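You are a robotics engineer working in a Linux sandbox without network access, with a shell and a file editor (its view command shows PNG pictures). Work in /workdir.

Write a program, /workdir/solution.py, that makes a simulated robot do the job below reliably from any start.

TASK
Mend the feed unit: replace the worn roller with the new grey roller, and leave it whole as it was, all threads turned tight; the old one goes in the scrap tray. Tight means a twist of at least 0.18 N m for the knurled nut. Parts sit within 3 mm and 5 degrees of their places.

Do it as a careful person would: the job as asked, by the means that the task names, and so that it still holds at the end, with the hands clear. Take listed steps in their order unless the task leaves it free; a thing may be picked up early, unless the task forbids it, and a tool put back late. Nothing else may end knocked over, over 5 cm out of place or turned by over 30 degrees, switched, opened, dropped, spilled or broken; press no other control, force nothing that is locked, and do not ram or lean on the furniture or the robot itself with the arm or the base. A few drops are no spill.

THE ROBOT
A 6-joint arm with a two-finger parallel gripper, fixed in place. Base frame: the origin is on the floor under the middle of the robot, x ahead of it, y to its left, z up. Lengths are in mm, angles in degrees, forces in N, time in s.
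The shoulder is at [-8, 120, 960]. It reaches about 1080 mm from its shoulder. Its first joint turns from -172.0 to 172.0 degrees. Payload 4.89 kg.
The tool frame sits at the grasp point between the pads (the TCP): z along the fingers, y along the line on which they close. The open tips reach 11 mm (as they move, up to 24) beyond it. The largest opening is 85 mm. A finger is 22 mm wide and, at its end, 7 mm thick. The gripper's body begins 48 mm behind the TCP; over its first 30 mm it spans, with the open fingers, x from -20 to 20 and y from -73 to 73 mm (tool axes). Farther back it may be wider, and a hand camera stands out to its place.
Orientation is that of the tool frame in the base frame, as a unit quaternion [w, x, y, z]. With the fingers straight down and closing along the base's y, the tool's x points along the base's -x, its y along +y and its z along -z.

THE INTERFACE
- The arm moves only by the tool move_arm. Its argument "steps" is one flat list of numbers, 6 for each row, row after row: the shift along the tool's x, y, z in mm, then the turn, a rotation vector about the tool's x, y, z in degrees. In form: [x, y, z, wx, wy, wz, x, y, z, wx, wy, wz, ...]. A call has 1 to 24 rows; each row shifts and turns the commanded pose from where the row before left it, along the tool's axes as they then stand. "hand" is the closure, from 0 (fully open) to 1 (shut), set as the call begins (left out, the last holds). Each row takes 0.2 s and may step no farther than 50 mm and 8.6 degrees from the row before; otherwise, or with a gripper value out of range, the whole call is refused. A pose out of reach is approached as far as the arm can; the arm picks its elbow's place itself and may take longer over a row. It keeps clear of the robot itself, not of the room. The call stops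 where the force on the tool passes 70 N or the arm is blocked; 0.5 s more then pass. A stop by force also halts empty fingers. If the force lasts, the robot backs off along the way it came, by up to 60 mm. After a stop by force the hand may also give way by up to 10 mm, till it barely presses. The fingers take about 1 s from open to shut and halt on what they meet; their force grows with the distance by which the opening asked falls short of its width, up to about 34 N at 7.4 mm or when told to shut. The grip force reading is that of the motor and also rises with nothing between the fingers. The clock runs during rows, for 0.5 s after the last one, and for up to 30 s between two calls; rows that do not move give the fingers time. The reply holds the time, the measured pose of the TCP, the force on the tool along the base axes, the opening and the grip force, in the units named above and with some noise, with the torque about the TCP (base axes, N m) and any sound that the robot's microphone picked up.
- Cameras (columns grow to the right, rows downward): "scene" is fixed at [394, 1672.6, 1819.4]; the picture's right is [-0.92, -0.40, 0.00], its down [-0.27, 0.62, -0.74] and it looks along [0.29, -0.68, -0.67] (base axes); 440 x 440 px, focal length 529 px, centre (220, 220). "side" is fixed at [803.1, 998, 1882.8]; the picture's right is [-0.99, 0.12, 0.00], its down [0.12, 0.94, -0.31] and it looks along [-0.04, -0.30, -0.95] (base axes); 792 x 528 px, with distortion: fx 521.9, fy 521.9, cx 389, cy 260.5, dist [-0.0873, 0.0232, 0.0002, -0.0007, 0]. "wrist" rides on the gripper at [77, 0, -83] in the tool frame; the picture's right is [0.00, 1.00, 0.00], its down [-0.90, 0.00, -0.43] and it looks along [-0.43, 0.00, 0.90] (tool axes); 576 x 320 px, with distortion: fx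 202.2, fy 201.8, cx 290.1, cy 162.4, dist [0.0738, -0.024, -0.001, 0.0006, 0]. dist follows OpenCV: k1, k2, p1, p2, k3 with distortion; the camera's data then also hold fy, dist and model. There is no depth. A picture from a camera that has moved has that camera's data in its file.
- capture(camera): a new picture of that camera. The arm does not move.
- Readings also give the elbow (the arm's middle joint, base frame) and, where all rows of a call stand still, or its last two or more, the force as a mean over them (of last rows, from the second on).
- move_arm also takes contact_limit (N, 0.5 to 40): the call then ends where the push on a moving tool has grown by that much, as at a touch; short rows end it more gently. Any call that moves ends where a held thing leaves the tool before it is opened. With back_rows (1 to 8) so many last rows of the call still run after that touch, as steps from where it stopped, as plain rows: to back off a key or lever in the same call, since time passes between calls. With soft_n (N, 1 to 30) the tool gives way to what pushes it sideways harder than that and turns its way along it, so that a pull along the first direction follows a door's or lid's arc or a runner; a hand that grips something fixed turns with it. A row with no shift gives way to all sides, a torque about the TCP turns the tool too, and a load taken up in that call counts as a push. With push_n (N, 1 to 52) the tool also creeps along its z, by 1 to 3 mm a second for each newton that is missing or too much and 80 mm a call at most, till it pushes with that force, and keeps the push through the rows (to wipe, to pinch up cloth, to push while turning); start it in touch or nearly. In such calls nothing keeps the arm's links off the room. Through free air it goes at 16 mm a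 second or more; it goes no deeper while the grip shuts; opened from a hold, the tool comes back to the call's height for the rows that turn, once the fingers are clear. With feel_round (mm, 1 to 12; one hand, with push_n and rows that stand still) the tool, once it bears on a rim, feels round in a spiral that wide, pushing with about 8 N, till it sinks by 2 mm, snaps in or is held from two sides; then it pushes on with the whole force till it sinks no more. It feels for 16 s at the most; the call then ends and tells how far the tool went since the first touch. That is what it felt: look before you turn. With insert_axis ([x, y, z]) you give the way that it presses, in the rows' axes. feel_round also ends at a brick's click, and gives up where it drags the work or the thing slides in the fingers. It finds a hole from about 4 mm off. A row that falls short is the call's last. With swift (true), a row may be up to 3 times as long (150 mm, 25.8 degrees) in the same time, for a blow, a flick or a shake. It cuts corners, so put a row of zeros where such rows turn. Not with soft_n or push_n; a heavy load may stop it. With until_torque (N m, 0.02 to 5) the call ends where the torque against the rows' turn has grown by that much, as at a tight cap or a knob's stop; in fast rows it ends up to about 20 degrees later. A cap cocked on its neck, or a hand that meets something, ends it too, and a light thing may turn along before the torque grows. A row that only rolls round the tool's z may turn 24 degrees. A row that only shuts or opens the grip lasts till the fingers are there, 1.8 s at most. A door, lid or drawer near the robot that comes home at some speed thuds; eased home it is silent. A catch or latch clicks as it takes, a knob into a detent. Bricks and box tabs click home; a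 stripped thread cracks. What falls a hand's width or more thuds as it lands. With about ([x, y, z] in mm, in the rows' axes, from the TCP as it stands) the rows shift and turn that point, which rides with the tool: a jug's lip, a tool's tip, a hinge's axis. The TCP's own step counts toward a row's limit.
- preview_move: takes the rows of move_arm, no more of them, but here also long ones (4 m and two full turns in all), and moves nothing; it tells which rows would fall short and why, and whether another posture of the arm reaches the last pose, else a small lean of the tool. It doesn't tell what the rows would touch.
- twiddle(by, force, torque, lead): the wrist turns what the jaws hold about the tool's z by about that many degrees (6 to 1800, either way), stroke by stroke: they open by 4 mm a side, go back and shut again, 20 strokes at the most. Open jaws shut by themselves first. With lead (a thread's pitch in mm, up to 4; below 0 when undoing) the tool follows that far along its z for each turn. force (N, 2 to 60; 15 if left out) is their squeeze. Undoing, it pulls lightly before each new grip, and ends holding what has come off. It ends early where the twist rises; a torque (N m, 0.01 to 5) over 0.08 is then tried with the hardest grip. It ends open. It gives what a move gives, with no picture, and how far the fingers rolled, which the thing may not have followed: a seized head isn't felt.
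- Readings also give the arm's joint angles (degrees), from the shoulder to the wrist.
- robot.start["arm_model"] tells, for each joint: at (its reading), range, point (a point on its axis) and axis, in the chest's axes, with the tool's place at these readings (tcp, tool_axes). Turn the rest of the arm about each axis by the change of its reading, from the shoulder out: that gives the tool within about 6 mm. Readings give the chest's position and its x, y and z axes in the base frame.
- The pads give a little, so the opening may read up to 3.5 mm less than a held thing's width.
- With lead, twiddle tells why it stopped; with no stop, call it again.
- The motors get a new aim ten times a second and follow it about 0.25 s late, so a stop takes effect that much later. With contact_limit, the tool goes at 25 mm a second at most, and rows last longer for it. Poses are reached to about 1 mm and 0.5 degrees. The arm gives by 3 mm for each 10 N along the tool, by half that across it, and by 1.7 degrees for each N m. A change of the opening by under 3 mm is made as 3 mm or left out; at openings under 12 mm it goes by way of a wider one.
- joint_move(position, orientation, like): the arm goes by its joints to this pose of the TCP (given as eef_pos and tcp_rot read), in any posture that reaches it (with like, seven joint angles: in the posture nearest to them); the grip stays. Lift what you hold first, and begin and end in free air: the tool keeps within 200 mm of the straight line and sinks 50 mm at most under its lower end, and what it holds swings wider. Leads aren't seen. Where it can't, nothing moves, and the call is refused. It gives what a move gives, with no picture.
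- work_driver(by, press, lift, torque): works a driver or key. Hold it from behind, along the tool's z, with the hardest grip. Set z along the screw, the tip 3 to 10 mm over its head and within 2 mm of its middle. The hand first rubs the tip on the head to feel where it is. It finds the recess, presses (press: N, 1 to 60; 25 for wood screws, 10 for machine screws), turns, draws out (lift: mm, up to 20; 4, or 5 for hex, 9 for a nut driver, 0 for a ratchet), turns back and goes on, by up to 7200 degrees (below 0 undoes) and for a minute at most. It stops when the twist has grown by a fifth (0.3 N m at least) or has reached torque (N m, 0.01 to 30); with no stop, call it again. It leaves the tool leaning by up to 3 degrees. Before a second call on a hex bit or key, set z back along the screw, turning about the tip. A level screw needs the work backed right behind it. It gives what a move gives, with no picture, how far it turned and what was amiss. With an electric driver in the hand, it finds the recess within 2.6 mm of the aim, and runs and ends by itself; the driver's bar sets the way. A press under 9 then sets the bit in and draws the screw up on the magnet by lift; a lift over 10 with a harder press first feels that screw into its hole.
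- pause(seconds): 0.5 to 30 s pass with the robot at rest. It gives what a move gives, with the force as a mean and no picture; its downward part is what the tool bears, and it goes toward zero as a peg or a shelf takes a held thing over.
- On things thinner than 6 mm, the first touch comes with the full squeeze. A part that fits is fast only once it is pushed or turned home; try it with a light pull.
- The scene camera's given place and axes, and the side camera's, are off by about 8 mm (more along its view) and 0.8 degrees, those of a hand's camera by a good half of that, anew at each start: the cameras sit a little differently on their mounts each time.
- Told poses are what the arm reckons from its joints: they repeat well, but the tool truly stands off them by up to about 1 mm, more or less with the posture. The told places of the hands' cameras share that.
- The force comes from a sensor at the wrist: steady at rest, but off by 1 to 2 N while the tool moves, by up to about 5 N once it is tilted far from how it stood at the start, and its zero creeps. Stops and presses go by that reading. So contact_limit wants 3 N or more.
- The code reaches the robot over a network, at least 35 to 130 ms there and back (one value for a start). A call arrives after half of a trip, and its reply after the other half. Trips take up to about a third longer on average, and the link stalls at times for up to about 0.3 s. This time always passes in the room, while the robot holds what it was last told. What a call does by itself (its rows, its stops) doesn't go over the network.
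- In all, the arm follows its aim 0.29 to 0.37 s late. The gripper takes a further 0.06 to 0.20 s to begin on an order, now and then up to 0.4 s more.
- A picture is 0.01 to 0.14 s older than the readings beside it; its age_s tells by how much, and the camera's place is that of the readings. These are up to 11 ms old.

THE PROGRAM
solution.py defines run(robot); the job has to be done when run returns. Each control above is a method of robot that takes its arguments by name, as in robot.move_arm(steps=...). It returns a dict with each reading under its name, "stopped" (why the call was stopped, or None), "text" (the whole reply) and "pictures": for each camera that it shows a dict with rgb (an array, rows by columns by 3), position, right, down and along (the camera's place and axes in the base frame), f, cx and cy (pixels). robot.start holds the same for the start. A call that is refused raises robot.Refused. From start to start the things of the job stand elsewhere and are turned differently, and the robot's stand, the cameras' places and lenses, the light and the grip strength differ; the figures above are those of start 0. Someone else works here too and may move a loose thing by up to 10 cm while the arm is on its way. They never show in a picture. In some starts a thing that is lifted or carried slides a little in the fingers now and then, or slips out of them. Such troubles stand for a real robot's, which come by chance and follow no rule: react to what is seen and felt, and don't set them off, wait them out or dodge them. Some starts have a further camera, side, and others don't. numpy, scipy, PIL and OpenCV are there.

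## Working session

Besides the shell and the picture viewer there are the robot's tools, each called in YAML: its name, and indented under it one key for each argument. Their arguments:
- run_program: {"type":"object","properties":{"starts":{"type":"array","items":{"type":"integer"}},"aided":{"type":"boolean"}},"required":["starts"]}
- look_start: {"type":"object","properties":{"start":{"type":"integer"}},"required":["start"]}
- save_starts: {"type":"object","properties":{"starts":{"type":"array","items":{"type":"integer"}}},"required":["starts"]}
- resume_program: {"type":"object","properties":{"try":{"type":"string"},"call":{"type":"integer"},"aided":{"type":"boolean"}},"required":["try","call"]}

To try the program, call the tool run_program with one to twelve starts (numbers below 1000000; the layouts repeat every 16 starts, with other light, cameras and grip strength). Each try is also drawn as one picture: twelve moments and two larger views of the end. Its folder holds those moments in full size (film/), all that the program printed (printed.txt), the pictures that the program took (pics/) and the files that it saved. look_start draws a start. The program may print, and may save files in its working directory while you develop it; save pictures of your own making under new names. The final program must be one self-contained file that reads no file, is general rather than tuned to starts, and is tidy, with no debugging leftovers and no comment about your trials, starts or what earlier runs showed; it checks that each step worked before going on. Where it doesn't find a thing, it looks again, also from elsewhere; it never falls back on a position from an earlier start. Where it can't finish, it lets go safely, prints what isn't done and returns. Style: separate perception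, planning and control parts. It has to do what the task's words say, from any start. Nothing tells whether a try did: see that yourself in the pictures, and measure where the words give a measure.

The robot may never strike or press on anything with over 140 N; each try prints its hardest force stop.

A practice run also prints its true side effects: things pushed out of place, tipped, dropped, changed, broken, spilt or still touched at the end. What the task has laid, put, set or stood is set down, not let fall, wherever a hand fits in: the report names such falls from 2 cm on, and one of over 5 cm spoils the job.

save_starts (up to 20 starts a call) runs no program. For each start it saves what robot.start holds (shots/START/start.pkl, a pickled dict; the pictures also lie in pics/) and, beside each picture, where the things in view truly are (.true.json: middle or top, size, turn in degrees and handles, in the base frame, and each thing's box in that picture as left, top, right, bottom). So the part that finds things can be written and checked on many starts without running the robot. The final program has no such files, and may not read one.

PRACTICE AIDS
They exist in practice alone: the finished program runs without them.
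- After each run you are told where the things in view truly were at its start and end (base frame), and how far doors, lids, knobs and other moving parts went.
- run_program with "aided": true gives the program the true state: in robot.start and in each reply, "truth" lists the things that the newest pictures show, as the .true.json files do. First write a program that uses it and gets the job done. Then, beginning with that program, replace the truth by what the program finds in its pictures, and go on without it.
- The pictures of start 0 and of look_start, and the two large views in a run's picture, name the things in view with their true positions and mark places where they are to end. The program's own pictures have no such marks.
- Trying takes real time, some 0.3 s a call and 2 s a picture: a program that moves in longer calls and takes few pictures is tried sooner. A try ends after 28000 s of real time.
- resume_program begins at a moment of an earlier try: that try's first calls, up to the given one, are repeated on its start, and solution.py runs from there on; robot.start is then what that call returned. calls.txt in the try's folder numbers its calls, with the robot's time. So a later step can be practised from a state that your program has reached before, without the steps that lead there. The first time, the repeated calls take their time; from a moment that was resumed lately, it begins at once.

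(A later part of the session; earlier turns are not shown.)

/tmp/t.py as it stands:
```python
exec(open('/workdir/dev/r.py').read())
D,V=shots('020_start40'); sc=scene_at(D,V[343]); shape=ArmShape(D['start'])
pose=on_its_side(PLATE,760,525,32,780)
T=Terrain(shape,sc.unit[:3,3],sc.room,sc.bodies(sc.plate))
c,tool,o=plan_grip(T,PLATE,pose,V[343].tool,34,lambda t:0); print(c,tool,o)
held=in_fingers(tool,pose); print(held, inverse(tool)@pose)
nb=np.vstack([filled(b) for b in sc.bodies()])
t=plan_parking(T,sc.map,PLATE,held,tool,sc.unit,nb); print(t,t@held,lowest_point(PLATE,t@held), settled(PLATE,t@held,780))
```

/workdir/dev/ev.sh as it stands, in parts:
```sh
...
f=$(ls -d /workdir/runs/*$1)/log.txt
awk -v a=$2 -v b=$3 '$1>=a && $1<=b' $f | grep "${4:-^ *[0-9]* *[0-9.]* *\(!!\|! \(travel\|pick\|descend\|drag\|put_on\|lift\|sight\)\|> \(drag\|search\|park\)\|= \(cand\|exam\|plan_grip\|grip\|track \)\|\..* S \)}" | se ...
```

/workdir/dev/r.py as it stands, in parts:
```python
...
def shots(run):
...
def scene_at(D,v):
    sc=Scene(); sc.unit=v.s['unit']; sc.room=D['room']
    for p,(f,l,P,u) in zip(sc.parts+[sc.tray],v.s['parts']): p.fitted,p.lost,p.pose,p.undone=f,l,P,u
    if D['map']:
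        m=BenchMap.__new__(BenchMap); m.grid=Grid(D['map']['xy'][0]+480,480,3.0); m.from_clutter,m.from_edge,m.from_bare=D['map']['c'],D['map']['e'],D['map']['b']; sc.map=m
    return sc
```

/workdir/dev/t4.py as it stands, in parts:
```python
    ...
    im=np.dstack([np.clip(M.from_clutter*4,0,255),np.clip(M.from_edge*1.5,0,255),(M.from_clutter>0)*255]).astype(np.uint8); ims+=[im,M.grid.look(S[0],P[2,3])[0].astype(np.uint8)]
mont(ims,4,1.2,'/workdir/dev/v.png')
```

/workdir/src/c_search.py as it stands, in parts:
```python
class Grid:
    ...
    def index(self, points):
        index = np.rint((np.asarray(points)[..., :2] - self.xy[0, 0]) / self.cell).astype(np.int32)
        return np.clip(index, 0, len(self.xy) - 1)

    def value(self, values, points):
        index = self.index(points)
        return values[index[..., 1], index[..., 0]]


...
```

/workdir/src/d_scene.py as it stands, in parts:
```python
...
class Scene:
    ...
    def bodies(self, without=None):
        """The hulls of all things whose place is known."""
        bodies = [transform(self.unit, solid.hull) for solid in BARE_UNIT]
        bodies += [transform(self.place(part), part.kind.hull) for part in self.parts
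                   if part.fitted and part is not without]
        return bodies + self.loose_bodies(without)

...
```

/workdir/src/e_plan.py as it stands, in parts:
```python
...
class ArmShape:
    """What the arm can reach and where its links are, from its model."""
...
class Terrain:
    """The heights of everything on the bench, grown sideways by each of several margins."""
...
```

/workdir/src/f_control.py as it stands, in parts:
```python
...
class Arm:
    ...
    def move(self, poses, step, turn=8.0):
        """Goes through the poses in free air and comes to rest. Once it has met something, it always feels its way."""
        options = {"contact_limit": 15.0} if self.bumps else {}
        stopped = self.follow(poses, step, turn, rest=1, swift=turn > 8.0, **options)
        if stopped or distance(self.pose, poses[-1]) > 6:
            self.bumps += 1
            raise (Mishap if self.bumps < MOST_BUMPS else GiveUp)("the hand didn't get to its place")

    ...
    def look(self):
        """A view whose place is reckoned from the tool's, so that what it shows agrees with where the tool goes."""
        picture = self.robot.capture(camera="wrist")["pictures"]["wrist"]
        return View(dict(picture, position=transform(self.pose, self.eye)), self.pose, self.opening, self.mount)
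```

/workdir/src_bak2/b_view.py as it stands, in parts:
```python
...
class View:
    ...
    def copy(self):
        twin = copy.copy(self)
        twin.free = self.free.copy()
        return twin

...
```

run_program:
  starts: [96,97,98,99,100,101,102,103]

```text
start 96: the program ran to its end; ended at 878 s after 522 calls; force stops 0; side effects: none; picture: runs/022_start96/film.png
truly, at the start (base frame, mm): feed unit middle [580.0, 524.0, 831.0], turned -49.0 degrees; drive gear middle [580.0, 524.0, 807.0], turned -49.0 degrees; grey roller middle [726.0, 470.0, 800.0], turned 150.0 degrees; brass bush middle [580.0, 524.0, 858.0], turned -49.0 degrees; bridge plate middle [580.0, 524.0, 869.0], turned -49.0 degrees; knurled nut middle [547.0, 563.0, 881.0], turned -49.0 degrees; knurled nut middle [614.0, 484.0, 881.0], turned -49.0 degrees; worn roller middle [580.0, 524.0, 832.0], turned -49.0 degrees; scrap top [837.0, 369.0, 784.0], turned -60.0 degrees
truly, at the end (base frame, mm): feed unit middle [583.0, 522.0, 831.0], turned -51.0 degrees; drive gear middle [583.0, 521.0, 807.0], turned -51.0 degrees; grey roller middle [583.0, 522.0, 832.0], turned -158.0 degrees; bridge plate middle [583.0, 521.0, 869.0], turned -51.0 degrees; knurled nut middle [550.0, 562.0, 881.0], turned -156.0 degrees; knurled nut middle [616.0, 481.0, 881.0], turned -101.0 degrees; worn roller middle [838.0, 370.0, 804.0], turned 2.0 degrees; scrap top [837.0, 370.0, 784.0], turned -60.0 degrees; scrap tray middle [837.0, 370.0, 794.0], turned -60.0 degrees; skiver switch middle [958.0, 501.0, 831.0], turned to 9.0 degrees (shut 9.0, open -9.0); speed dial middle [993.0, 464.0, 834.0], turned to -45.0 degrees (shut -45.0, open 45.0); chestnut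 leather offcut middle [884.0, 601.0, 781.0], turned -95.0 degrees; bench brush middle [1090.0, 280.0, 798.0], turned -45.0 degrees; burnishing wheel middle [1158.0, 441.0, 875.0], turned to 0.0 degrees (shut 0.0, open 360.0); burnisher switch middle [1163.0, 315.0, 817.0], turned to 9.0 degrees (shut 9.0, open -9.0); hand wheel middle [1039.0, 658.0, 846.0], turned to 0.0 degrees (shut 0.0, open 360.0)
truly, parts that move: foot lift lever turns from 0 (shut) to 60 (open) degrees: -0 at the start, -0 to -0 on the way, -0 at the end; brown leather turns from 0 (shut) to 80 (open) degrees: 0.6 at the start, 0.6 to 0.6 on the way, 0.6 at the end; thickness dial turns from -60 (shut) to 120 (open) degrees: 0 at the start, 0 to 0 on the way, 0 at the end; presser foot slides from 0 (shut) to 8 (open) mm: 0.4 at the start, 0.4 to 0.4 on the way, 0.4 at the end; small knurled knob turns from -180 (shut) to 180 (open) degrees: 0 at the start, 0 to 0 on the way, 0 at the end; skiver switch turns from 9 (shut) to -9 (open) degrees: 9 at the start, 9 to 9 on the way, 9 at the end; wide knurled knob turns from -180 (shut) to 180 (open) degrees: 0 at the start, 0 to 0 on the way, 0 at the end; spindle feed knob turns from -180 (shut) to 180 (open) degrees: 0 at the start, 0 to 0 on the way, 0 at the end
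Trying again: the bridge plate is not where it was
Done: the grey roller is in, both nuts are tight and the worn roller is in the tray.
sim 878 real 1424 cpu 40 calls 522

start 97: the program ran to its end; ended at 866 s after 525 calls; force stops 0; side effects: none; picture: runs/022_start97/film.png
truly, at the start (base frame, mm): feed unit middle [486.0, 500.0, 831.0], turned -12.0 degrees; drive gear middle [486.0, 500.0, 807.0], turned -12.0 degrees; grey roller middle [606.0, 444.0, 800.0], turned 124.0 degrees; bridge plate middle [486.0, 500.0, 869.0], turned -12.0 degrees; knurled nut middle [435.0, 511.0, 881.0], turned -12.0 degrees; knurled nut middle [537.0, 489.0, 881.0], turned -12.0 degrees; worn roller middle [486.0, 500.0, 832.0], turned -12.0 degrees; scrap top [720.0, 290.0, 784.0], turned -35.0 degrees; feed unit leaflet middle [207.0, 816.0, 913.0], turned -45.0 degrees
truly, at the end (base frame, mm): feed unit middle [486.0, 500.0, 831.0], turned -12.0 degrees; drive gear middle [486.0, 499.0, 807.0], turned -12.0 degrees; grey roller middle [486.0, 499.0, 832.0], turned 135.0 degrees; bridge plate middle [485.0, 499.0, 869.0], turned -12.0 degrees; knurled nut middle [435.0, 511.0, 881.0], turned -169.0 degrees; knurled nut middle [537.0, 488.0, 881.0], turned 56.0 degrees; worn roller middle [720.0, 290.0, 804.0], turned -107.0 degrees; scrap top [720.0, 290.0, 784.0], turned -35.0 degrees; scrap tray middle [720.0, 290.0, 794.0], turned -35.0 degrees; speed dial middle [887.0, 429.0, 834.0], turned to -45.0 degrees (shut -45.0, open 45.0); skiver switch middle [852.0, 466.0, 831.0], turned to 9.0 degrees (shut 9.0, open -9.0); bench brush middle [984.0, 244.0, 798.0], turned -45.0 degrees; chestnut leather offcut middle [778.0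, 566.0, 781.0], turned -95.0 degrees; burnishing wheel middle [1052.0, 405.0, 875.0], turned to 0.0 degrees (shut 0.0, open 360.0); burnisher switch middle [1057.0, 279.0, 817.0], turned to 9.0 degrees (shut 9.0, open -9.0); hand wheel middle [933.0, 622.0, 846.0], turned to 0.0 degrees (shut 0.0, open 360.0)
truly, parts that move: foot lift lever turns from 0 (shut) to 60 (open) degrees: -0 at the start, -0 to -0 on the way, -0 at the end; brown leather turns from 0 (shut) to 80 (open) degrees: 0.6 at the start, -0 to 0.6 on the way, 0.6 at the end; brown leather turns from 0 (shut) to 80 (open) degrees: 0.6 at the start, 0.6 to 0.6 on the way, 0.6 at the end; thickness dial turns from -60 (shut) to 120 (open) degrees: 0 at the start, 0 to 0 on the way, 0 at the end; presser foot slides from 0 (shut) to 8 (open) mm: 0.4 at the start, 0.4 to 0.4 on the way, 0.4 at the end; small knurled knob turns from -180 (shut) to 180 (open) degrees: 0 at the start, 0 to 0 on the way, 0 at the end; brown leather turns from 0 (shut) to 80 (open) degrees: -0.5 at the start, -0.5 to -0.5 on the way, -0.5 at the end; skiver switch turns from 9 (shut) to -9 (open) degrees: 9 at the start, 9 to 9 on the way, 9 at the end
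Trying again: it slipped out of the fingers
Trying again: it slipped out of the fingers
Trying again: the knurled nut is not where it was
Done: the grey roller is in, both nuts are tight and the worn roller is in the tray.
sim 865 real 1413 cpu 57 calls 525

start 98: the program ran to its end; ended at 814 s after 466 calls; force stops 0; side effects: none; picture: runs/022_start98/film.png
truly, at the start (base frame, mm): feed unit middle [606.0, 581.0, 831.0], turned -48.0 degrees; drive gear middle [606.0, 581.0, 807.0], turned -48.0 degrees; grey roller middle [727.0, 600.0, 800.0], turned 108.0 degrees; brass bush middle [606.0, 581.0, 858.0], turned -48.0 degrees; bridge plate middle [606.0, 581.0, 869.0], turned -48.0 degrees; knurled nut middle [571.0, 619.0, 881.0], turned -48.0 degrees; knurled nut middle [641.0, 542.0, 881.0], turned -48.0 degrees; worn roller middle [606.0, 581.0, 832.0], turned -48.0 degrees; scrap top [833.0, 364.0, 784.0], turned -15.0 degrees; feed unit leaflet middle [365.0, 845.0, 913.0], turned -49.0 degrees
truly, at the end (base frame, mm): feed unit middle [605.0, 581.0, 831.0], turned -48.0 degrees; drive gear middle [605.0, 581.0, 807.0], turned -48.0 degrees; grey roller middle [605.0, 581.0, 832.0], turned 180.0 degrees; bridge plate middle [605.0, 580.0, 869.0], turned -48.0 degrees; knurled nut middle [570.0, 619.0, 881.0], turned -165.0 degrees; knurled nut middle [640.0, 542.0, 881.0], turned 79.0 degrees; worn roller middle [834.0, 363.0, 804.0], turned -98.0 degrees; scrap top [833.0, 364.0, 784.0], turned -15.0 degrees; scrap tray middle [833.0, 364.0, 794.0], turned -15.0 degrees; speed dial middle [993.0, 535.0, 834.0], turned to -45.0 degrees (shut -45.0, open 45.0); skiver switch middle [958.0, 572.0, 831.0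], turned to 9.0 degrees (shut 9.0, open -9.0); bench brush middle [1090.0, 350.0, 798.0], turned -45.0 degrees; burnisher switch middle [1163.0, 385.0, 817.0], turned to 9.0 degrees (shut 9.0, open -9.0); chestnut leather offcut middle [884.0, 672.0, 781.0], turned -95.0 degrees; burnishing wheel middle [1158.0, 511.0, 875.0], turned to 0.0 degrees (shut 0.0, open 360.0); hand wheel middle [1039.0, 728.0, 846.0], turned to 0.0 degrees (shut 0.0, open 360.0)
truly, parts that move: foot lift lever turns from 0 (shut) to 60 (open) degrees: -0 at the start, -0 to -0 on the way, -0 at the end; skiver switch turns from 9 (shut) to -9 (open) degrees: 9 at the start, 9 to 9 on the way, 9 at the end; spindle feed knob turns from -180 (shut) to 180 (open) degrees: 0 at the start, 0 to 0 on the way, 0 at the end; wide knurled knob turns from -180 (shut) to 180 (open) degrees: 0 at the start, 0 to 0 on the way, 0 at the end; small knurled knob turns from -180 (shut) to 180 (open) degrees: 0 at the start, 0 to 0 on the way, 0 at the end; speed dial turns from -45 (shut) to 45 (open) degrees: -45 at the start, -45 to -45 on the way, -45 at the end; hand wheel turns from 0 (shut) to 360 (open) degrees: 0 at the start, 0 to 0 on the way, 0 at the end; brown leather turns from 0 (shut) to 80 (open) degrees: 0.6 at the start, 0.6 to 0.6 on the way, 0.6 at the end
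Done: the grey roller is in, both nuts are tight and the worn roller is in the tray.
sim 814 real 1335 cpu 37 calls 466

start 99: the program ran to its end; ended at 912 s after 535 calls; force stops 0; side effects: none; picture: runs/022_start99/film.png
truly, at the start (base frame, mm): feed unit middle [573.0, 498.0, 831.0], turned -77.0 degrees; drive gear middle [573.0, 498.0, 807.0], turned -77.0 degrees; grey roller middle [686.0, 390.0, 800.0], turned 124.0 degrees; bridge plate middle [573.0, 498.0, 869.0], turned -77.0 degrees; knurled nut middle [562.0, 549.0, 881.0], turned -77.0 degrees; knurled nut middle [585.0, 448.0, 881.0], turned -77.0 degrees; worn roller middle [573.0, 498.0, 832.0], turned -77.0 degrees; scrap top [742.0, 254.0, 784.0], turned -81.0 degrees
truly, at the end (base frame, mm): feed unit middle [571.0, 499.0, 831.0], turned -78.0 degrees; drive gear middle [571.0, 499.0, 807.0], turned -78.0 degrees; grey roller middle [571.0, 499.0, 832.0], turned 167.0 degrees; brass bush middle [571.0, 499.0, 858.0], turned 112.0 degrees; bridge plate middle [571.0, 499.0, 869.0], turned -78.0 degrees; knurled nut middle [560.0, 550.0, 881.0], turned 162.0 degrees; knurled nut middle [582.0, 448.0, 881.0], turned 81.0 degrees; worn roller middle [742.0, 254.0, 804.0], turned -5.0 degrees; scrap top [742.0, 254.0, 784.0], turned -81.0 degrees; scrap tray middle [742.0, 254.0, 794.0], turned -81.0 degrees; skiver switch middle [923.0, 395.0, 831.0], turned to 9.0 degrees (shut 9.0, open -9.0); speed dial middle [957.0, 358.0, 834.0], turned to -45.0 degrees (shut -45.0, open 45.0); chestnut leather offcut middle [848.0, 495.0, 781.0], turned -95.0 degrees; bench brush middle [1055.0, 174.0, 798.0], turned -45.0 degrees; spindle feed knob middle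 [822.0, 603.0, 808.0], turned to 0.0 degrees (shut -180.0, open 180.0); burnishing wheel middle [1123.0, 334.0, 875.0], turned to 0.0 degrees (shut 0.0, open 360.0)
truly, parts that move: foot lift lever turns from 0 (shut) to 60 (open) degrees: -0 at the start, -0 to -0 on the way, -0 at the end; brown leather turns from 0 (shut) to 80 (open) degrees: 0.6 at the start, 0.6 to 0.6 on the way, 0.6 at the end; thickness dial turns from -60 (shut) to 120 (open) degrees: 0 at the start, 0 to 0 on the way, 0 at the end; presser foot slides from 0 (shut) to 8 (open) mm: 0.4 at the start, 0.4 to 0.4 on the way, 0.4 at the end; small knurled knob turns from -180 (shut) to 180 (open) degrees: 0 at the start, 0 to 0 on the way, 0 at the end; brown leather turns from 0 (shut) to 80 (open) degrees: -0.5 at the start, -0.5 to -0.5 on the way, -0.5 at the end; brown leather turns from 0 (shut) to 80 (open) degrees: 0.6 at the start, 0.6 to 0.6 on the way, 0.6 at the end; wide knurled knob turns from -180 (shut) to 180 (open) degrees: 0 at the start, 0 to 0 on the way, 0 at the end
Trying again: it slipped out of the fingers
Trying again: it slipped out of the fingers
Done: the grey roller is in, both nuts are tight and the worn roller is in the tray.
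sim 912 real 1435 cpu 42 calls 535

start 100: the program ran to its end; ended at 905 s after 558 calls; force stops 0; side effects: none; picture: runs/022_start100/film.png
truly, at the start (base frame, mm): feed unit middle [593.0, 500.0, 831.0], turned -31.0 degrees; drive gear middle [593.0, 500.0, 807.0], turned -31.0 degrees; grey roller middle [656.0, 396.0, 800.0], turned 123.0 degrees; brass bush middle [593.0, 500.0, 858.0], turned -31.0 degrees; bridge plate middle [593.0, 500.0, 869.0], turned -31.0 degrees; knurled nut middle [548.0, 527.0, 881.0], turned -31.0 degrees; knurled nut middle [637.0, 473.0, 881.0], turned -31.0 degrees; worn roller middle [593.0, 500.0, 832.0], turned -31.0 degrees; scrap top [775.0, 231.0, 784.0], turned -26.0 degrees; feed unit leaflet middle [339.0, 680.0, 913.0], turned -46.0 degrees
truly, at the end (base frame, mm): feed unit middle [594.0, 498.0, 831.0], turned -32.0 degrees; drive gear middle [595.0, 498.0, 807.0], turned -32.0 degrees; grey roller middle [594.0, 498.0, 832.0], turned -169.0 degrees; brass bush middle [594.0, 498.0, 858.0], turned -33.0 degrees; bridge plate middle [594.0, 499.0, 869.0], turned -32.0 degrees; knurled nut middle [550.0, 526.0, 881.0], turned 107.0 degrees; knurled nut middle [638.0, 471.0, 881.0], turned 72.0 degrees; worn roller middle [776.0, 230.0, 804.0], turned -90.0 degrees; scrap top [775.0, 231.0, 784.0], turned -26.0 degrees; scrap tray middle [775.0, 231.0, 794.0], turned -26.0 degrees; speed dial middle [957.0, 358.0, 834.0], turned to -45.0 degrees (shut -45.0, open 45.0); skiver switch middle [923.0, 395.0, 831.0], turned to 9.0 degrees (shut 9.0, open -9.0); chestnut leather offcut middle [848.0, 495.0, 781.0], turned -95.0 degrees; bench brush middle [1055.0, 174.0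, 798.0], turned -45.0 degrees; burnishing wheel middle [1123.0, 334.0, 875.0], turned to 0.0 degrees (shut 0.0, open 360.0); burnisher switch middle [1128.0, 208.0, 817.0], turned to 9.0 degrees (shut 9.0, open -9.0)
truly, parts that move: foot lift lever turns from 0 (shut) to 60 (open) degrees: -0 at the start, -0 to -0 on the way, -0 at the end; thickness dial turns from -60 (shut) to 120 (open) degrees: 0 at the start, 0 to 0 on the way, 0 at the end; brown leather turns from 0 (shut) to 80 (open) degrees: 0.6 at the start, 0.6 to 0.6 on the way, 0.6 at the end; presser foot slides from 0 (shut) to 8 (open) mm: 0.4 at the start, 0.4 to 0.4 on the way, 0.4 at the end; brown leather turns from 0 (shut) to 80 (open) degrees: -0.5 at the start, -0.5 to -0.5 on the way, -0.5 at the end; wide knurled knob turns from -180 (shut) to 180 (open) degrees: 0 at the start, 0 to 0 on the way, 0 at the end; small knurled knob turns from -180 (shut) to 180 (open) degrees: 0 at the start, 0 to 0 on the way, 0 at the end; brown leather turns from 0 (shut) to 80 (open) degrees: 0.6 at the start, 0.6 to 0.6 on the way, 0.6 at the end
Trying again: the views of the unit don't agree
Done: the grey roller is in, both nuts are tight and the worn roller is in the tray.
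sim 904 real 1481 cpu 49 calls 558

start 101: the program ran to its end; ended at 863 s after 486 calls; force stops 0; side effects: none; picture: runs/022_start101/film.png
truly, at the start (base frame, mm): feed unit middle [632.0, 657.0, 831.0], turned 20.0 degrees; drive gear middle [632.0, 657.0, 807.0], turned 20.0 degrees; grey roller middle [674.0, 548.0, 800.0], turned 126.0 degrees; bridge plate middle [632.0, 657.0, 869.0], turned 20.0 degrees; knurled nut middle [583.0, 640.0, 881.0], turned 20.0 degrees; knurled nut middle [681.0, 675.0, 881.0], turned 20.0 degrees; worn roller middle [632.0, 657.0, 832.0], turned 20.0 degrees; scrap top [774.0, 343.0, 784.0], turned -54.0 degrees
truly, at the end (base frame, mm): feed unit middle [631.0, 655.0, 831.0], turned 24.0 degrees; drive gear middle [630.0, 655.0, 807.0], turned 24.0 degrees; grey roller middle [631.0, 655.0, 832.0], turned 78.0 degrees; bridge plate middle [631.0, 654.0, 869.0], turned 24.0 degrees; knurled nut middle [583.0, 634.0, 881.0], turned -86.0 degrees; knurled nut middle [678.0, 676.0, 881.0], turned -111.0 degrees; worn roller middle [775.0, 341.0, 804.0], turned 0.0 degrees; scrap top [774.0, 343.0, 784.0], turned -54.0 degrees; scrap tray middle [774.0, 343.0, 794.0], turned -54.0 degrees; speed dial middle [922.0, 464.0, 834.0], turned to -45.0 degrees (shut -45.0, open 45.0); skiver switch middle [887.0, 501.0, 831.0], turned to 9.0 degrees (shut 9.0, open -9.0); bench brush middle [1020.0, 280.0, 798.0], turned -45.0 degrees; chestnut leather offcut middle [813.0, 601.0, 781.0], turned -95.0 degrees; burnishing wheel middle [1087.0, 441.0, 875.0], turned to 0.0 degrees (shut 0.0, open 360.0); burnisher switch middle [1092.0, 315.0, 817.0], turned to 9.0 degrees (shut 9.0, open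 -9.0); hand wheel middle [968.0, 658.0, 846.0], turned to 0.0 degrees (shut 0.0, open 360.0)
truly, parts that move: foot lift lever turns from 0 (shut) to 60 (open) degrees: -0 at the start, -0 to -0 on the way, -0 at the end; brown leather turns from 0 (shut) to 80 (open) degrees: 0.6 at the start, -0 to 0.6 on the way, 0.6 at the end; thickness dial turns from -60 (shut) to 120 (open) degrees: 0 at the start, 0 to 0 on the way, 0 at the end; presser foot slides from 0 (shut) to 8 (open) mm: 0.4 at the start, 0.4 to 0.4 on the way, 0.4 at the end; small knurled knob turns from -180 (shut) to 180 (open) degrees: 0 at the start, 0 to 0 on the way, 0 at the end; wide knurled knob turns from -180 (shut) to 180 (open) degrees: 0 at the start, 0 to 0 on the way, 0 at the end; spindle feed knob turns from -180 (shut) to 180 (open) degrees: 0 at the start, 0 to 0 on the way, 0 at the end; brown leather turns from 0 (shut) to 80 (open) degrees: 0.6 at the start, 0.6 to 0.6 on the way, 0.6 at the end
Done: the grey roller is in, both nuts are tight and the worn roller is in the tray.
sim 863 real 1435 cpu 37 calls 486

start 102: the program ran to its end; ended at 860 s after 498 calls; force stops 0; side effects: none; picture: runs/022_start102/film.png
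truly, at the start (base frame, mm): feed unit middle [640.0, 659.0, 831.0], turned -61.0 degrees; drive gear middle [640.0, 659.0, 807.0], turned -61.0 degrees; grey roller middle [641.0, 479.0, 800.0], turned 127.0 degrees; brass bush middle [640.0, 659.0, 858.0], turned -61.0 degrees; bridge plate middle [640.0, 659.0, 869.0], turned -61.0 degrees; knurled nut middle [615.0, 705.0, 881.0], turned -61.0 degrees; knurled nut middle [665.0, 613.0, 881.0], turned -61.0 degrees; worn roller middle [640.0, 659.0, 832.0], turned -61.0 degrees; scrap top [801.0, 312.0, 784.0], turned -57.0 degrees
truly, at the end (base frame, mm): feed unit middle [639.0, 658.0, 831.0], turned -64.0 degrees; drive gear middle [639.0, 658.0, 807.0], turned -65.0 degrees; grey roller middle [639.0, 658.0, 832.0], turned 143.0 degrees; bridge plate middle [639.0, 658.0, 869.0], turned -64.0 degrees; knurled nut middle [617.0, 705.0, 881.0], turned 126.0 degrees; knurled nut middle [661.0, 611.0, 881.0], turned 67.0 degrees; worn roller middle [801.0, 312.0, 804.0], turned -151.0 degrees; scrap top [801.0, 312.0, 784.0], turned -57.0 degrees; scrap tray middle [801.0, 312.0, 794.0], turned -57.0 degrees; speed dial middle [922.0, 464.0, 834.0], turned to -45.0 degrees (shut -45.0, open 45.0); skiver switch middle [887.0, 501.0, 831.0], turned to 9.0 degrees (shut 9.0, open -9.0); bench brush middle [1020.0, 280.0, 798.0], turned -45.0 degrees; burnishing wheel middle [1087.0, 440.0, 875.0], turned to 0.0 degrees (shut 0.0, open 360.0); burnisher switch middle [1092.0, 314.0, 817.0], turned to 9.0 degrees (shut 9.0, open -9.0); chestnut leather offcut middle [813.0, 601.0, 781.0], turned -95.0 degrees; hand wheel middle [969.0, 658.0, 846.0], turned to 0.0 degrees (shut 0.0, open 360.0)
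truly, parts that move: foot lift lever turns from 0 (shut) to 60 (open) degrees: -0 at the start, -0 to -0 on the way, -0 at the end; brown leather turns from 0 (shut) to 80 (open) degrees: 0.6 at the start, 0.6 to 0.6 on the way, 0.6 at the end; thickness dial turns from -60 (shut) to 120 (open) degrees: 0 at the start, 0 to 0 on the way, 0 at the end; small knurled knob turns from -180 (shut) to 180 (open) degrees: 0 at the start, 0 to 0 on the way, 0 at the end; presser foot slides from 0 (shut) to 8 (open) mm: 0.4 at the start, 0.4 to 0.4 on the way, 0.4 at the end; wide knurled knob turns from -180 (shut) to 180 (open) degrees: 0 at the start, 0 to 0 on the way, 0 at the end; spindle feed knob turns from -180 (shut) to 180 (open) degrees: 0 at the start, 0 to 0 on the way, 0 at the end; brown leather turns from 0 (shut) to 80 (open) degrees: 0.6 at the start, 0.6 to 0.6 on the way, 0.6 at the end
Done: the grey roller is in, both nuts are tight and the worn roller is in the tray.
sim 860 real 1407 cpu 36 calls 498

start 103: the program ran to its end; ended at 365 s after 172 calls; force stops 0; side effects: pocket was pushed out of place; picture: runs/022_start103/film.png
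truly, at the start (base frame, mm): feed unit middle [838.0, -195.0, 831.0], turned -54.0 degrees; drive gear middle [838.0, -195.0, 807.0], turned -54.0 degrees; grey roller middle [698.0, -326.0, 800.0], turned 80.0 degrees; bridge plate middle [838.0, -195.0, 869.0], turned -54.0 degrees; knurled nut middle [807.0, -153.0, 881.0], turned -54.0 degrees; knurled nut middle [868.0, -237.0, 881.0], turned -54.0 degrees; worn roller middle [838.0, -195.0, 832.0], turned -54.0 degrees; scrap top [668.0, -477.0, 784.0], turned -72.0 degrees; feed unit leaflet middle [679.0, 116.0, 913.0], turned -90.0 degrees; brown leather middle [814.0, 128.0, 784.0], turned to -0.0 degrees (shut 0.0, open 80.0); tan leather pocket middle [845.0, 130.0, 784.0], turned -86.0 degrees
truly, at the end (base frame, mm): feed unit middle [838.0, -195.0, 831.0], turned -54.0 degrees; drive gear middle [838.0, -195.0, 807.0], turned -54.0 degrees; grey roller middle [698.0, -326.0, 800.0], turned 80.0 degrees; bridge plate middle [838.0, -195.0, 869.0], turned -54.0 degrees; knurled nut middle [807.0, -153.0, 881.0], turned -54.0 degrees; knurled nut middle [816.0, -676.0, 793.0], turned 90.0 degrees; worn roller middle [838.0, -195.0, 832.0], turned -54.0 degrees; scrap top [668.0, -477.0, 784.0], turned -72.0 degrees; skiver switch middle [882.0, -473.0, 831.0], turned to 9.0 degrees (shut 9.0, open -9.0); speed dial middle [880.0, -524.0, 834.0], turned to -45.0 degrees (shut -45.0, open 45.0); scrap tray middle [668.0, -477.0, 794.0], turned -72.0 degrees; chestnut leather offcut middle [900.0, -350.0, 781.0], turned -140.0 degrees; spindle feed knob middle [958.0, -255.0, 808.0], turned to 0.0 degrees (shut -180.0, open 180.0); hand wheel middle [1050.0, -420.0, 846.0], turned to -0.0 degrees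 (shut 0.0, open 360.0); burnishing wheel middle [980.0, -658.0, 875.0], turned to 0.0 degrees (shut 0.0, open 360.0); foot lift lever middle [1023.0, -93.0, 1037.0], turned to -0.0 degrees (shut 0.0, open 60.0)
truly, parts that move: brown leather turns from 0 (shut) to 80 (open) degrees: -0 at the start, -0 to 0.6 on the way, 0 at the end; foot lift lever turns from 0 (shut) to 60 (open) degrees: -0 at the start, -0 to -0 on the way, -0 at the end; thickness dial turns from -60 (shut) to 120 (open) degrees: 0 at the start, 0 to 0 on the way, 0 at the end; presser foot slides from 0 (shut) to 8 (open) mm: 0.4 at the start, 0.4 to 0.4 on the way, 0.4 at the end; brown leather turns from 0 (shut) to 80 (open) degrees: 0.6 at the start, 0.6 to 0.6 on the way, 0.6 at the end; brown leather turns from 0 (shut) to 80 (open) degrees: -0.5 at the start, -0.5 to -0.5 on the way, -0.5 at the end; small knurled knob turns from -180 (shut) to 180 (open) degrees: 0 at the start, 0 to 0 on the way, -0 at the end; emery roller turns from 0 (shut) to 360 (open) degrees: 0 at the start, 0 to 0 on the way, -0 at the end
Trying again: it slipped out of the fingers
Trying again: the hand didn't get to its place
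Trying again: the hand didn't get to its place
Trying again: the hand didn't get to its place
Stopped, since the hand didn't get to its place. Not done: the worn roller is not in the tray; a grey roller is not fitted; a knurled nut is not fitted.
sim 364 real 537 cpu 89 calls 172
```

```bash
cd /workdir; f=runs/022_start103/log.txt; n=$(grep -n 'slipped' $f | head -1 | cut -d: -f1); sed -n "$((n-14)),\$p" $f | grep -v '> travel' | sed 's/  */ /g; s/swift.: True/sw/; s/contact_limit/cl/' | cut -c1-200
```

```text
 113 182.0 . 1 {'hand': 1.0} [868.5, -237.5, 906.1] y-115 t0.0 F [0.6, -0.7, 0.6] Mz 0.0 o 26.0 
 114 184.2 . 8 [868.5, -237.7, 906.4] y65 t0.3 F [-0.5, -0.8, 0.4] Mz 0.0 o 26.0 
 115 185.4 . 1 {'hand': 0.58} [868.5, -237.7, 906.4] y65 t0.3 F [-0.5, -0.8, 0.4] Mz -0.01 o 36.3 
 116 188.0 . 10 {'sw} [868.6, -237.7, 906.4] y-116 t0.1 F [0.1, -0.9, -0.2] Mz 0.0 o 36.3 
 117 189.4 . 1 {'hand': 1.0} [868.6, -237.7, 906.5] y-115 t0.1 F [0.0, -0.8, 0.1] Mz 0.0 o 26.0 
 118 191.7 . 8 [868.4, -237.7, 906.5] y65 t0.2 F [-0.3, -1.0, 0.3] Mz 0.0 o 26.0 
 118 191.7 > comes_off 
 119 193.5 . 6 {'cl': 4.0} [868.7, -237.4, 912.8] y64 t0.3 F [-0.7, -0.6, -1.1] Mz -0.02 o 26.0 
 120 193.5 = grip knurled nut was [0.1 -0.0 18.9 y180.0 t0.1] now [-0.7 -0.1 18.9 y180.0 t0.1] 0.75/72
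 121 194.8 . 3 {'swift': False} [868.9, -237.4, 925.1] y64 t0.3 F [-0.4, -1.1, -0.3] Mz -0.02 o 26.0 
 121 194.8 > park 
 121 194.8 > set_down 
 122 196.3 . 11 {'swift': False} [819.5, -257.9, 880.7] y63 t0.3 F [-0.3, -0.9, -0.2] Mz 0.01 o 0.0 S 5: the held thing left the tool; the commanded pose is now
 122 196.3 ! travel Mishap('it slipped out of the fingers')
 122 196.3 ! set_down Mishap('it slipped out of the fingers')
 122 196.3 ! park Mishap('it slipped out of the fingers')
 122 196.3 ! take_off Mishap('it slipped out of the fingers')
 122 196.3 > recover 
 123 197.3 . 1 {'hand': 0.91} [819.6, -258.0, 881.1] y63 t0.3 F [-0.3, -0.6, 0.2] Mz 0.0 o 7.9 
 124 199.7 . 9 {'cl': 15.0} [819.6, -257.7, 925.8] y63 t0.3 F [-0.2, -0.8, -0.2] Mz -0.02 o 7.9 
 124 199.7 > search knurled nut-1
 124 199.7 > look_around 
 125 201.4 . 5 {'sw} [819.8, -256.8, 1000.7] y112 t0.1 F [0.0, -1.1, -0.1] Mz -0.01 o 7.9 
 126 203.2 . 1 {'hand': 0.0} [819.8, -256.8, 1000.5] y112 t0.1 F [-0.1, -0.9, -0.1] Mz -0.01 o 85.1 
 128 205.9 . 10 {'sw} [819.7, -257.2, 1001.1] y-28 t0.2 F [-0.6, -1.0, 0.2] Mz 0.0 o 85.1 
 130 208.7 . 10 {'sw} [819.8, -257.2, 1000.9] y-168 t0.1 F [-0.7, -0.6, 0.4] Mz 0.0 o 85.1 
 131 208.7 = track_unit True [838.4 -195.8 780.9 y126.1 t0.0] 0.52/455 0.52/455 cpu 0.3
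 131 208.7 = is_seated knurled nut-1 False 0.09/170 cpu 0.0
 131 208.7 = is_seated knurled nut-1 False 0.09/166 cpu 0.0
 131 208.7 = is_seated knurled nut-1 False 0.11/164 cpu 0.0
 131 208.7 = candidates knurled nut-1 [('0.28', '[974.9 -374.7 793.9 y-168.5 t90.0]', '')] cpu 15.4
 131 208.7 > look_around 
 132 226.7 . 8 {'sw} [894.8, -342.0, 869.8] y-171 t0.3 F [0.0, -1.0, 0.6] Mz 0.0 o 85.1 
 134 229.4 . 10 {'sw} [895.0, -342.3, 869.7] y-31 t0.2 F [-0.9, -0.5, 0.0] Mz 0.0 o 85.1 
 136 232.4 . 10 {'sw} [894.9, -342.3, 870.1] y109 t0.2 F [-0.1, -1.3, -0.1] Mz 0.0 o 85.1 
 137 232.4 = examine knurled nut-1 0.22 [976.4 -373.9 793.9 y-100.6 t90.0] up 90 0.12/211 0.17/152 0.22/187 0.16/161 0.19/188 0.17/152 0.24/225 0.23/247 cpu 0.8
 137 232.4 > look_around 
 138 235.7 . 9 {'sw} [764.7, -418.3, 1001.3] y100 t0.3 F [0.1, -0.4, 0.3] Mz 0.0 o 85.1 
 140 238.3 . 10 {'sw} [765.0, -418.4, 1001.4] y-40 t0.3 F [-0.1, -1.1, -0.3] Mz 0.0 o 85.1 
 142 241.1 . 10 {'sw} [765.2, -418.1, 1000.9] y180 t0.3 F [-0.1, -0.6, 0.3] Mz 0.0 o 85.1 
 143 241.1 = track_unit True [837.5 -195.7 780.9 y126.1 t0.0] 0.47/1140 0.47/1137 cpu 0.6
 143 241.1 = is_seated knurled nut-1 False 0.09/328 cpu 0.0
 143 241.1 = is_seated knurled nut-1 False 0.09/315 cpu 0.0
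 143 241.1 = is_seated knurled nut-1 False 0.07/318 cpu 0.0
 143 241.1 = candidates knurled nut-1 [('0.34', '[1005.4 87.4 793.9 y-5.6 t90.0]', ''), ('0.33', '[974.4 -47.2 793.9 y57.6 t90.0]', ''), ('0.29', '[818.7 -666.9 793.9 y-70.4 t90.0]', '')] cpu 21.5
 143 241.1 > look_around 
 144 268.4 . 21 {'sw} [951.6, 82.9, 898.6] y-143 t0.3 F [-0.1, -0.9, 0.0] Mz -0.01 o 85.1 
 146 271.2 . 10 {'sw} [952.1, 82.7, 899.0] y-3 t0.3 F [-0.1, -1.0, 0.4] Mz -0.01 o 85.1 
 148 273.9 . 10 {'sw} [951.9, 82.8, 899.7] y137 t0.2 F [0.0, -0.9, 0.9] Mz 0.0 o 85.1 
 149 273.9 = examine knurled nut-1 0.15 [1004.8 85.2 793.9 y5.0 t90.0] up 90 0.14/158 0.20/132 0.20/120 0.20/114 0.18/115 0.18/121 0.22/129 0.17/141 cpu 0.8
 149 273.9 > look_around 
 150 276.6 . 6 {'sw} [962.4, -29.5, 882.3] y112 t2.4 F [-12.0, 35.4, 20.7] Mz 1.68 o 86.5 
 150 276.6 ! travel Mishap("the hand didn't get to its place")
 150 276.6 ! look_around Mishap("the hand didn't get to its place")
 150 276.6 ! search Mishap("the hand didn't get to its place")
 150 276.6 > recover 
 151 278.3 . 10 {'cl': 15.0} [960.0, -32.1, 885.6] y112 t1.4 F [-1.0, -1.0, 2.0] Mz 0.01 o 85.6 S 6: contact; the commanded pose now lies on the row's line,
 151 278.3 > search knurled nut-1
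 151 278.3 > look_around 
 152 293.3 . 14 {'sw, 'cl': 15.0} [822.9, -259.1, 1005.4] y112 t2.0 F [0.2, -1.1, -0.1] Mz -0.02 o 85.1 
 154 296.1 . 10 {'sw, 'cl': 15.0} [823.2, -259.6, 1005.5] y-28 t2.2 F [0.1, -0.6, 0.1] Mz -0.01 o 85.1 
 154 296.1 ! travel Mishap("the hand didn't get to its place")
 154 296.1 ! look_around Mishap("the hand didn't get to its place")
 154 296.1 ! search Mishap("the hand didn't get to its place")
 154 296.1 > recover 
 155 298.7 . 10 {'cl': 15.0} [824.7, -259.7, 1051.1] y-28 t2.1 F [0.3, -1.1, -0.1] Mz -0.02 o 85.1 
 155 298.7 > search knurled nut-1
 155 298.7 > look_around 
 156 303.0 . 11 {'sw, 'cl': 15.0} [823.4, -259.9, 1005.9] y-168 t2.1 F [-0.4, -1.2, 0.1] Mz -0.01 o 85.1 
 156 303.0 ! travel Mishap("the hand didn't get to its place")
 156 303.0 ! look_around Mishap("the hand didn't get to its place")
 156 303.0 ! search Mishap("the hand didn't get to its place")
 156 303.0 > recover 
 157 305.4 . 9 {'cl': 15.0} [825.0, -259.5, 1050.6] y-168 t2.1 F [-0.1, -0.9, 0.0] Mz -0.02 o 85.1 
 157 305.4 > search knurled nut-1
 157 305.4 > look_around 
 158 308.1 . 3 {'sw, 'cl': 15.0} [822.8, -259.2, 1005.7] y-168 t2.1 F [0.1, -0.5, 0.5] Mz 0.0 o 85.1 
 160 310.8 . 10 {'sw, 'cl': 15.0} [822.9, -259.4, 1005.5] y-28 t1.8 F [-0.1, -1.3, -0.2] Mz -0.01 o 85.1 
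 162 313.5 . 10 {'sw, 'cl': 15.0} [822.7, -259.5, 1005.5] y112 t2.0 F [-0.8, -0.2, 0.2] Mz -0.01 o 85.1 
 163 313.5 = track_unit True [838.5 -195.3 780.9 y126.1 t0.0] 0.51/480 0.51/480 cpu 0.4
 163 313.5 = is_seated knurled nut-1 False 0.10/168 cpu 0.0
 163 313.5 = is_seated knurled nut-1 False 0.11/164 cpu 0.0
 163 313.5 = is_seated knurled nut-1 False 0.14/164 cpu 0.0
 163 313.5 = candidates knurled nut-1 [('0.26', '[891.9 -213.0 815.9 y125.9 t90.0]', '')] cpu 18.4
 163 313.5 > look_around 
 164 338.7 . 6 {'sw, 'cl': 15.0} [891.7, -215.2, 924.0] y117 t2.1 F [0.1, -0.9, 0.2] Mz -0.01 o 85.1 
 166 341.4 . 10 {'sw, 'cl': 15.0} [892.0, -215.7, 923.9] y-23 t2.1 F [0.1, -0.2, -0.2] Mz 0.0 o 85.1 
 168 344.2 . 10 {'sw, 'cl': 15.0} [892.2, -215.5, 924.3] y-163 t2.0 F [-0.2, -0.5, -0.7] Mz -0.02 o 85.1 
 169 344.2 = examine knurled nut-1 0.15 [895.8 -217.7 815.9 y-55.8 t90.0] up 90 0.09/137 0.12/139 0.16/102 0.11/134 0.12/138 0.12/135 0.19/136 0.10/154 cpu 1.0
 169 344.2 > look_around 
 170 357.9 . 11 {'sw, 'cl': 15.0} [769.6, -420.9, 1008.1] y-180 t1.9 F [-0.1, -0.8, -0.2] Mz -0.02 o 85.1 
 170 357.9 ! travel GiveUp("the hand didn't get to its place")
 170 357.9 ! look_around GiveUp("the hand didn't get to its place")
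 170 357.9 ! search GiveUp("the hand didn't get to its place")
 170 357.9 > leave_off 
 170 357.9 > recover 
 171 360.5 . 10 {'cl': 15.0} [770.7, -421.2, 1053.7] y-180 t2.0 F [-0.2, -0.5, -0.6] Mz -0.02 o 85.1 
 172 364.5 . 17 {'cl': 15.0} [749.1, -406.9, 1132.7] y-180 t2.0 F [0.1, -0.8, -0.4] Mz -0.02 o 85.1 
```

View /workdir/runs/022_start103/film.png

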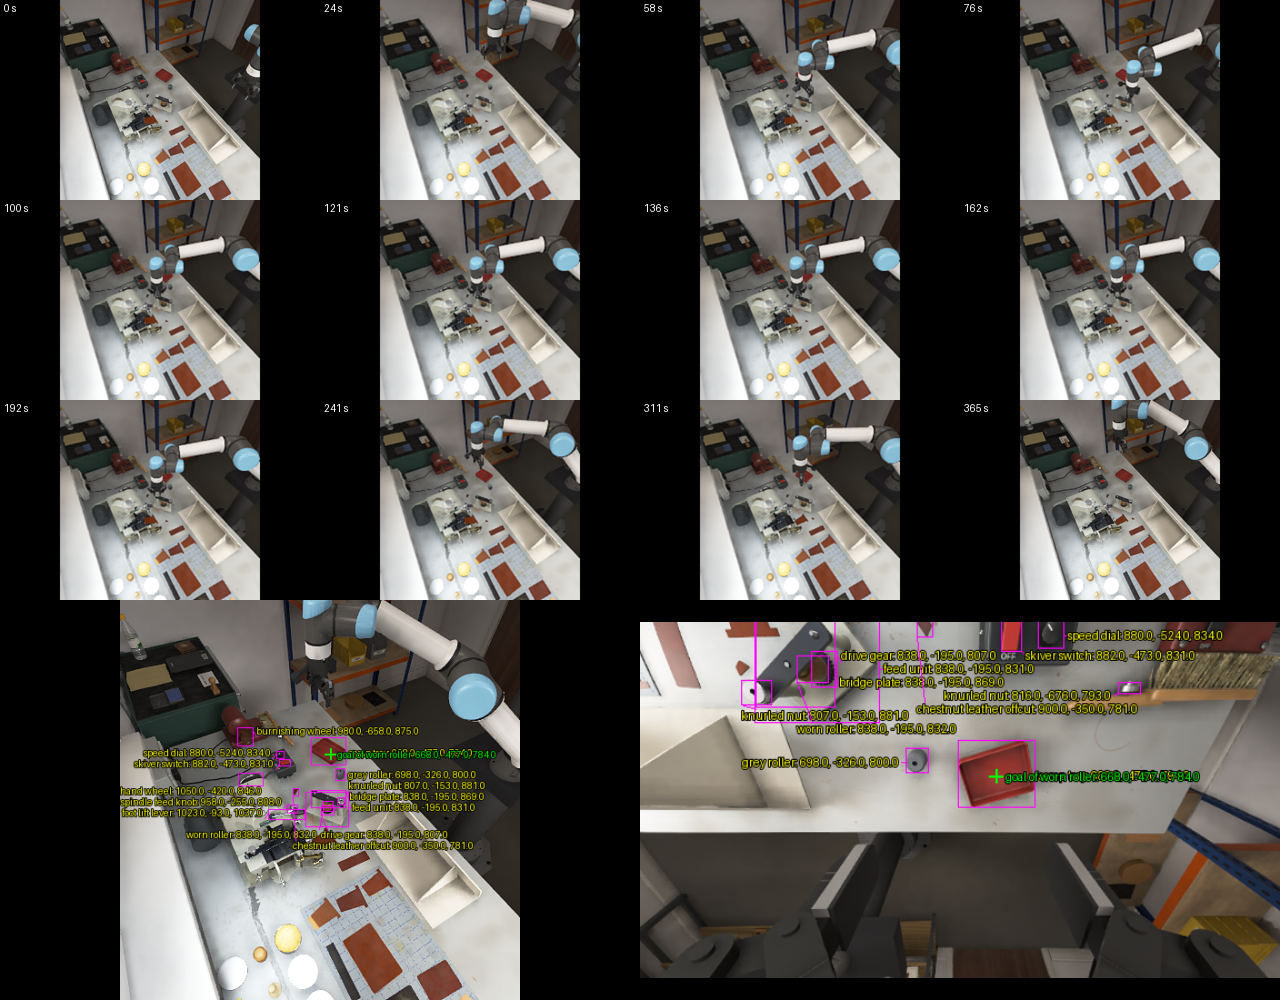

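```bash
cd /workdir; cat > dev/m2.py <<'EOF'
exec(open('/workdir/dev/r.py').read())
D,V=shots(sys.argv[1]); ns=[int(a) for a in sys.argv[2:]]
v=V[ns[0]]; sc=scene_at(D,v); shape=ArmShape(D['start']); print(shape.origin, shape.span)
T=Terrain(shape,sc.unit[:3,3],sc.room,sc.bodies())
h=cv2.applyColorMap(np.clip((T.layers[0]-sc.bench)*0.9,0,255).astype(np.uint8),cv2.COLORMAP_TURBO)[...,::-1].copy()
bare=sc.map.grid.value(sc.map.from_bare,T.grid.xy)==0
h[bare&(T.layers[0]<=sc.bench+1)]=(200,200,200)
acc=np.zeros(h.shape); cnt=np.zeros(h.shape[:2])
for w in list(V.values())[:12]:
    rgb,sh=T.grid.look(w,sc.bench); acc+=rgb*sh[...,None]; cnt+=sh
o=(acc/np.maximum(cnt,1)[...,None]).astype(np.uint8)
for im in (h,o):
    for n,w in V.items():
        if n>=125:
            p=T.grid.index(w.tool[:3,3]); cv2.circle(im,(int(p[0]),int(p[1])),3,(255,0,255),-1)
top=np.hstack([h,o])[::-1]
rows=[np.hstack([V[n].rgb for n in ns[i:i+2]]) for i in range(0,len(ns),2)]
W=max(top.shape[1],rows[0].shape[1])
Image.fromarray(np.vstack([np.pad(x,((0,0),(0,W-x.shape[1]),(0,0))) for x in [top]+rows])).save('/workdir/dev/v.png')
EOF
python dev/m2.py 022_start103 127 139 145 149
```

```text
[ 60.1   0.  960. ] 817.034134892963
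```

View /workdir/dev/v.png

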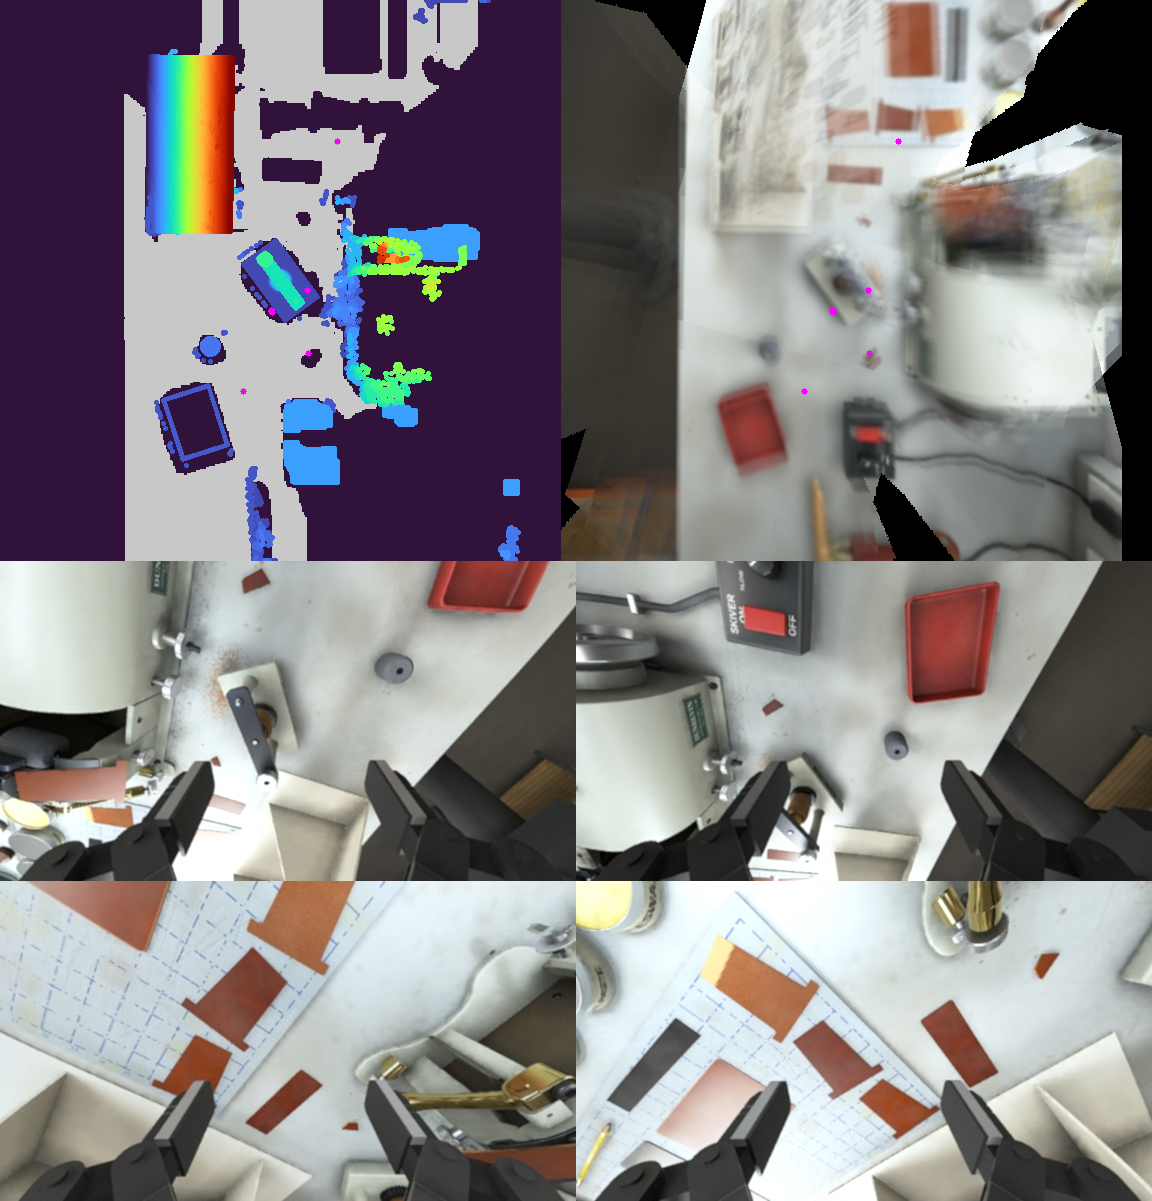

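```bash
cd /workdir; ls runs/022_start103/film; python - <<'EOF'
from PIL import Image
import glob,numpy as np
F=sorted(glob.glob('/workdir/runs/022_start103/film/*'))
S=[f for f in F if Image.open(f).size[0]==Image.open(f).size[1]]
print(len(S),Image.open(S[0]).size)
ims=[Image.open(f).convert('RGB') for f in (S[0],S[-3],S[-2],S[-1])]
w=ims[0].size[0]; box=tuple(int(w*x) for x in (0.3,0.45,0.95,0.95))
ims=[np.array(i.crop(box).resize((620,477),Image.LANCZOS)) for i in ims]
Image.fromarray(np.vstack([np.hstack(ims[:2]),np.hstack(ims[2:])])).save('/workdir/dev/v.png')
EOF
```

```text
00_0s.png
01_24s.png
02_58s.png
03_76s.png
04_100s.png
05_121s.png
06_136s.png
07_162s.png
08_192s.png
09_241s.png
10_311s.png
11_365s.pngTraceback (most recent call last):
  File "<stdin>", line 5, in <module>
IndexError: list index out of range
```

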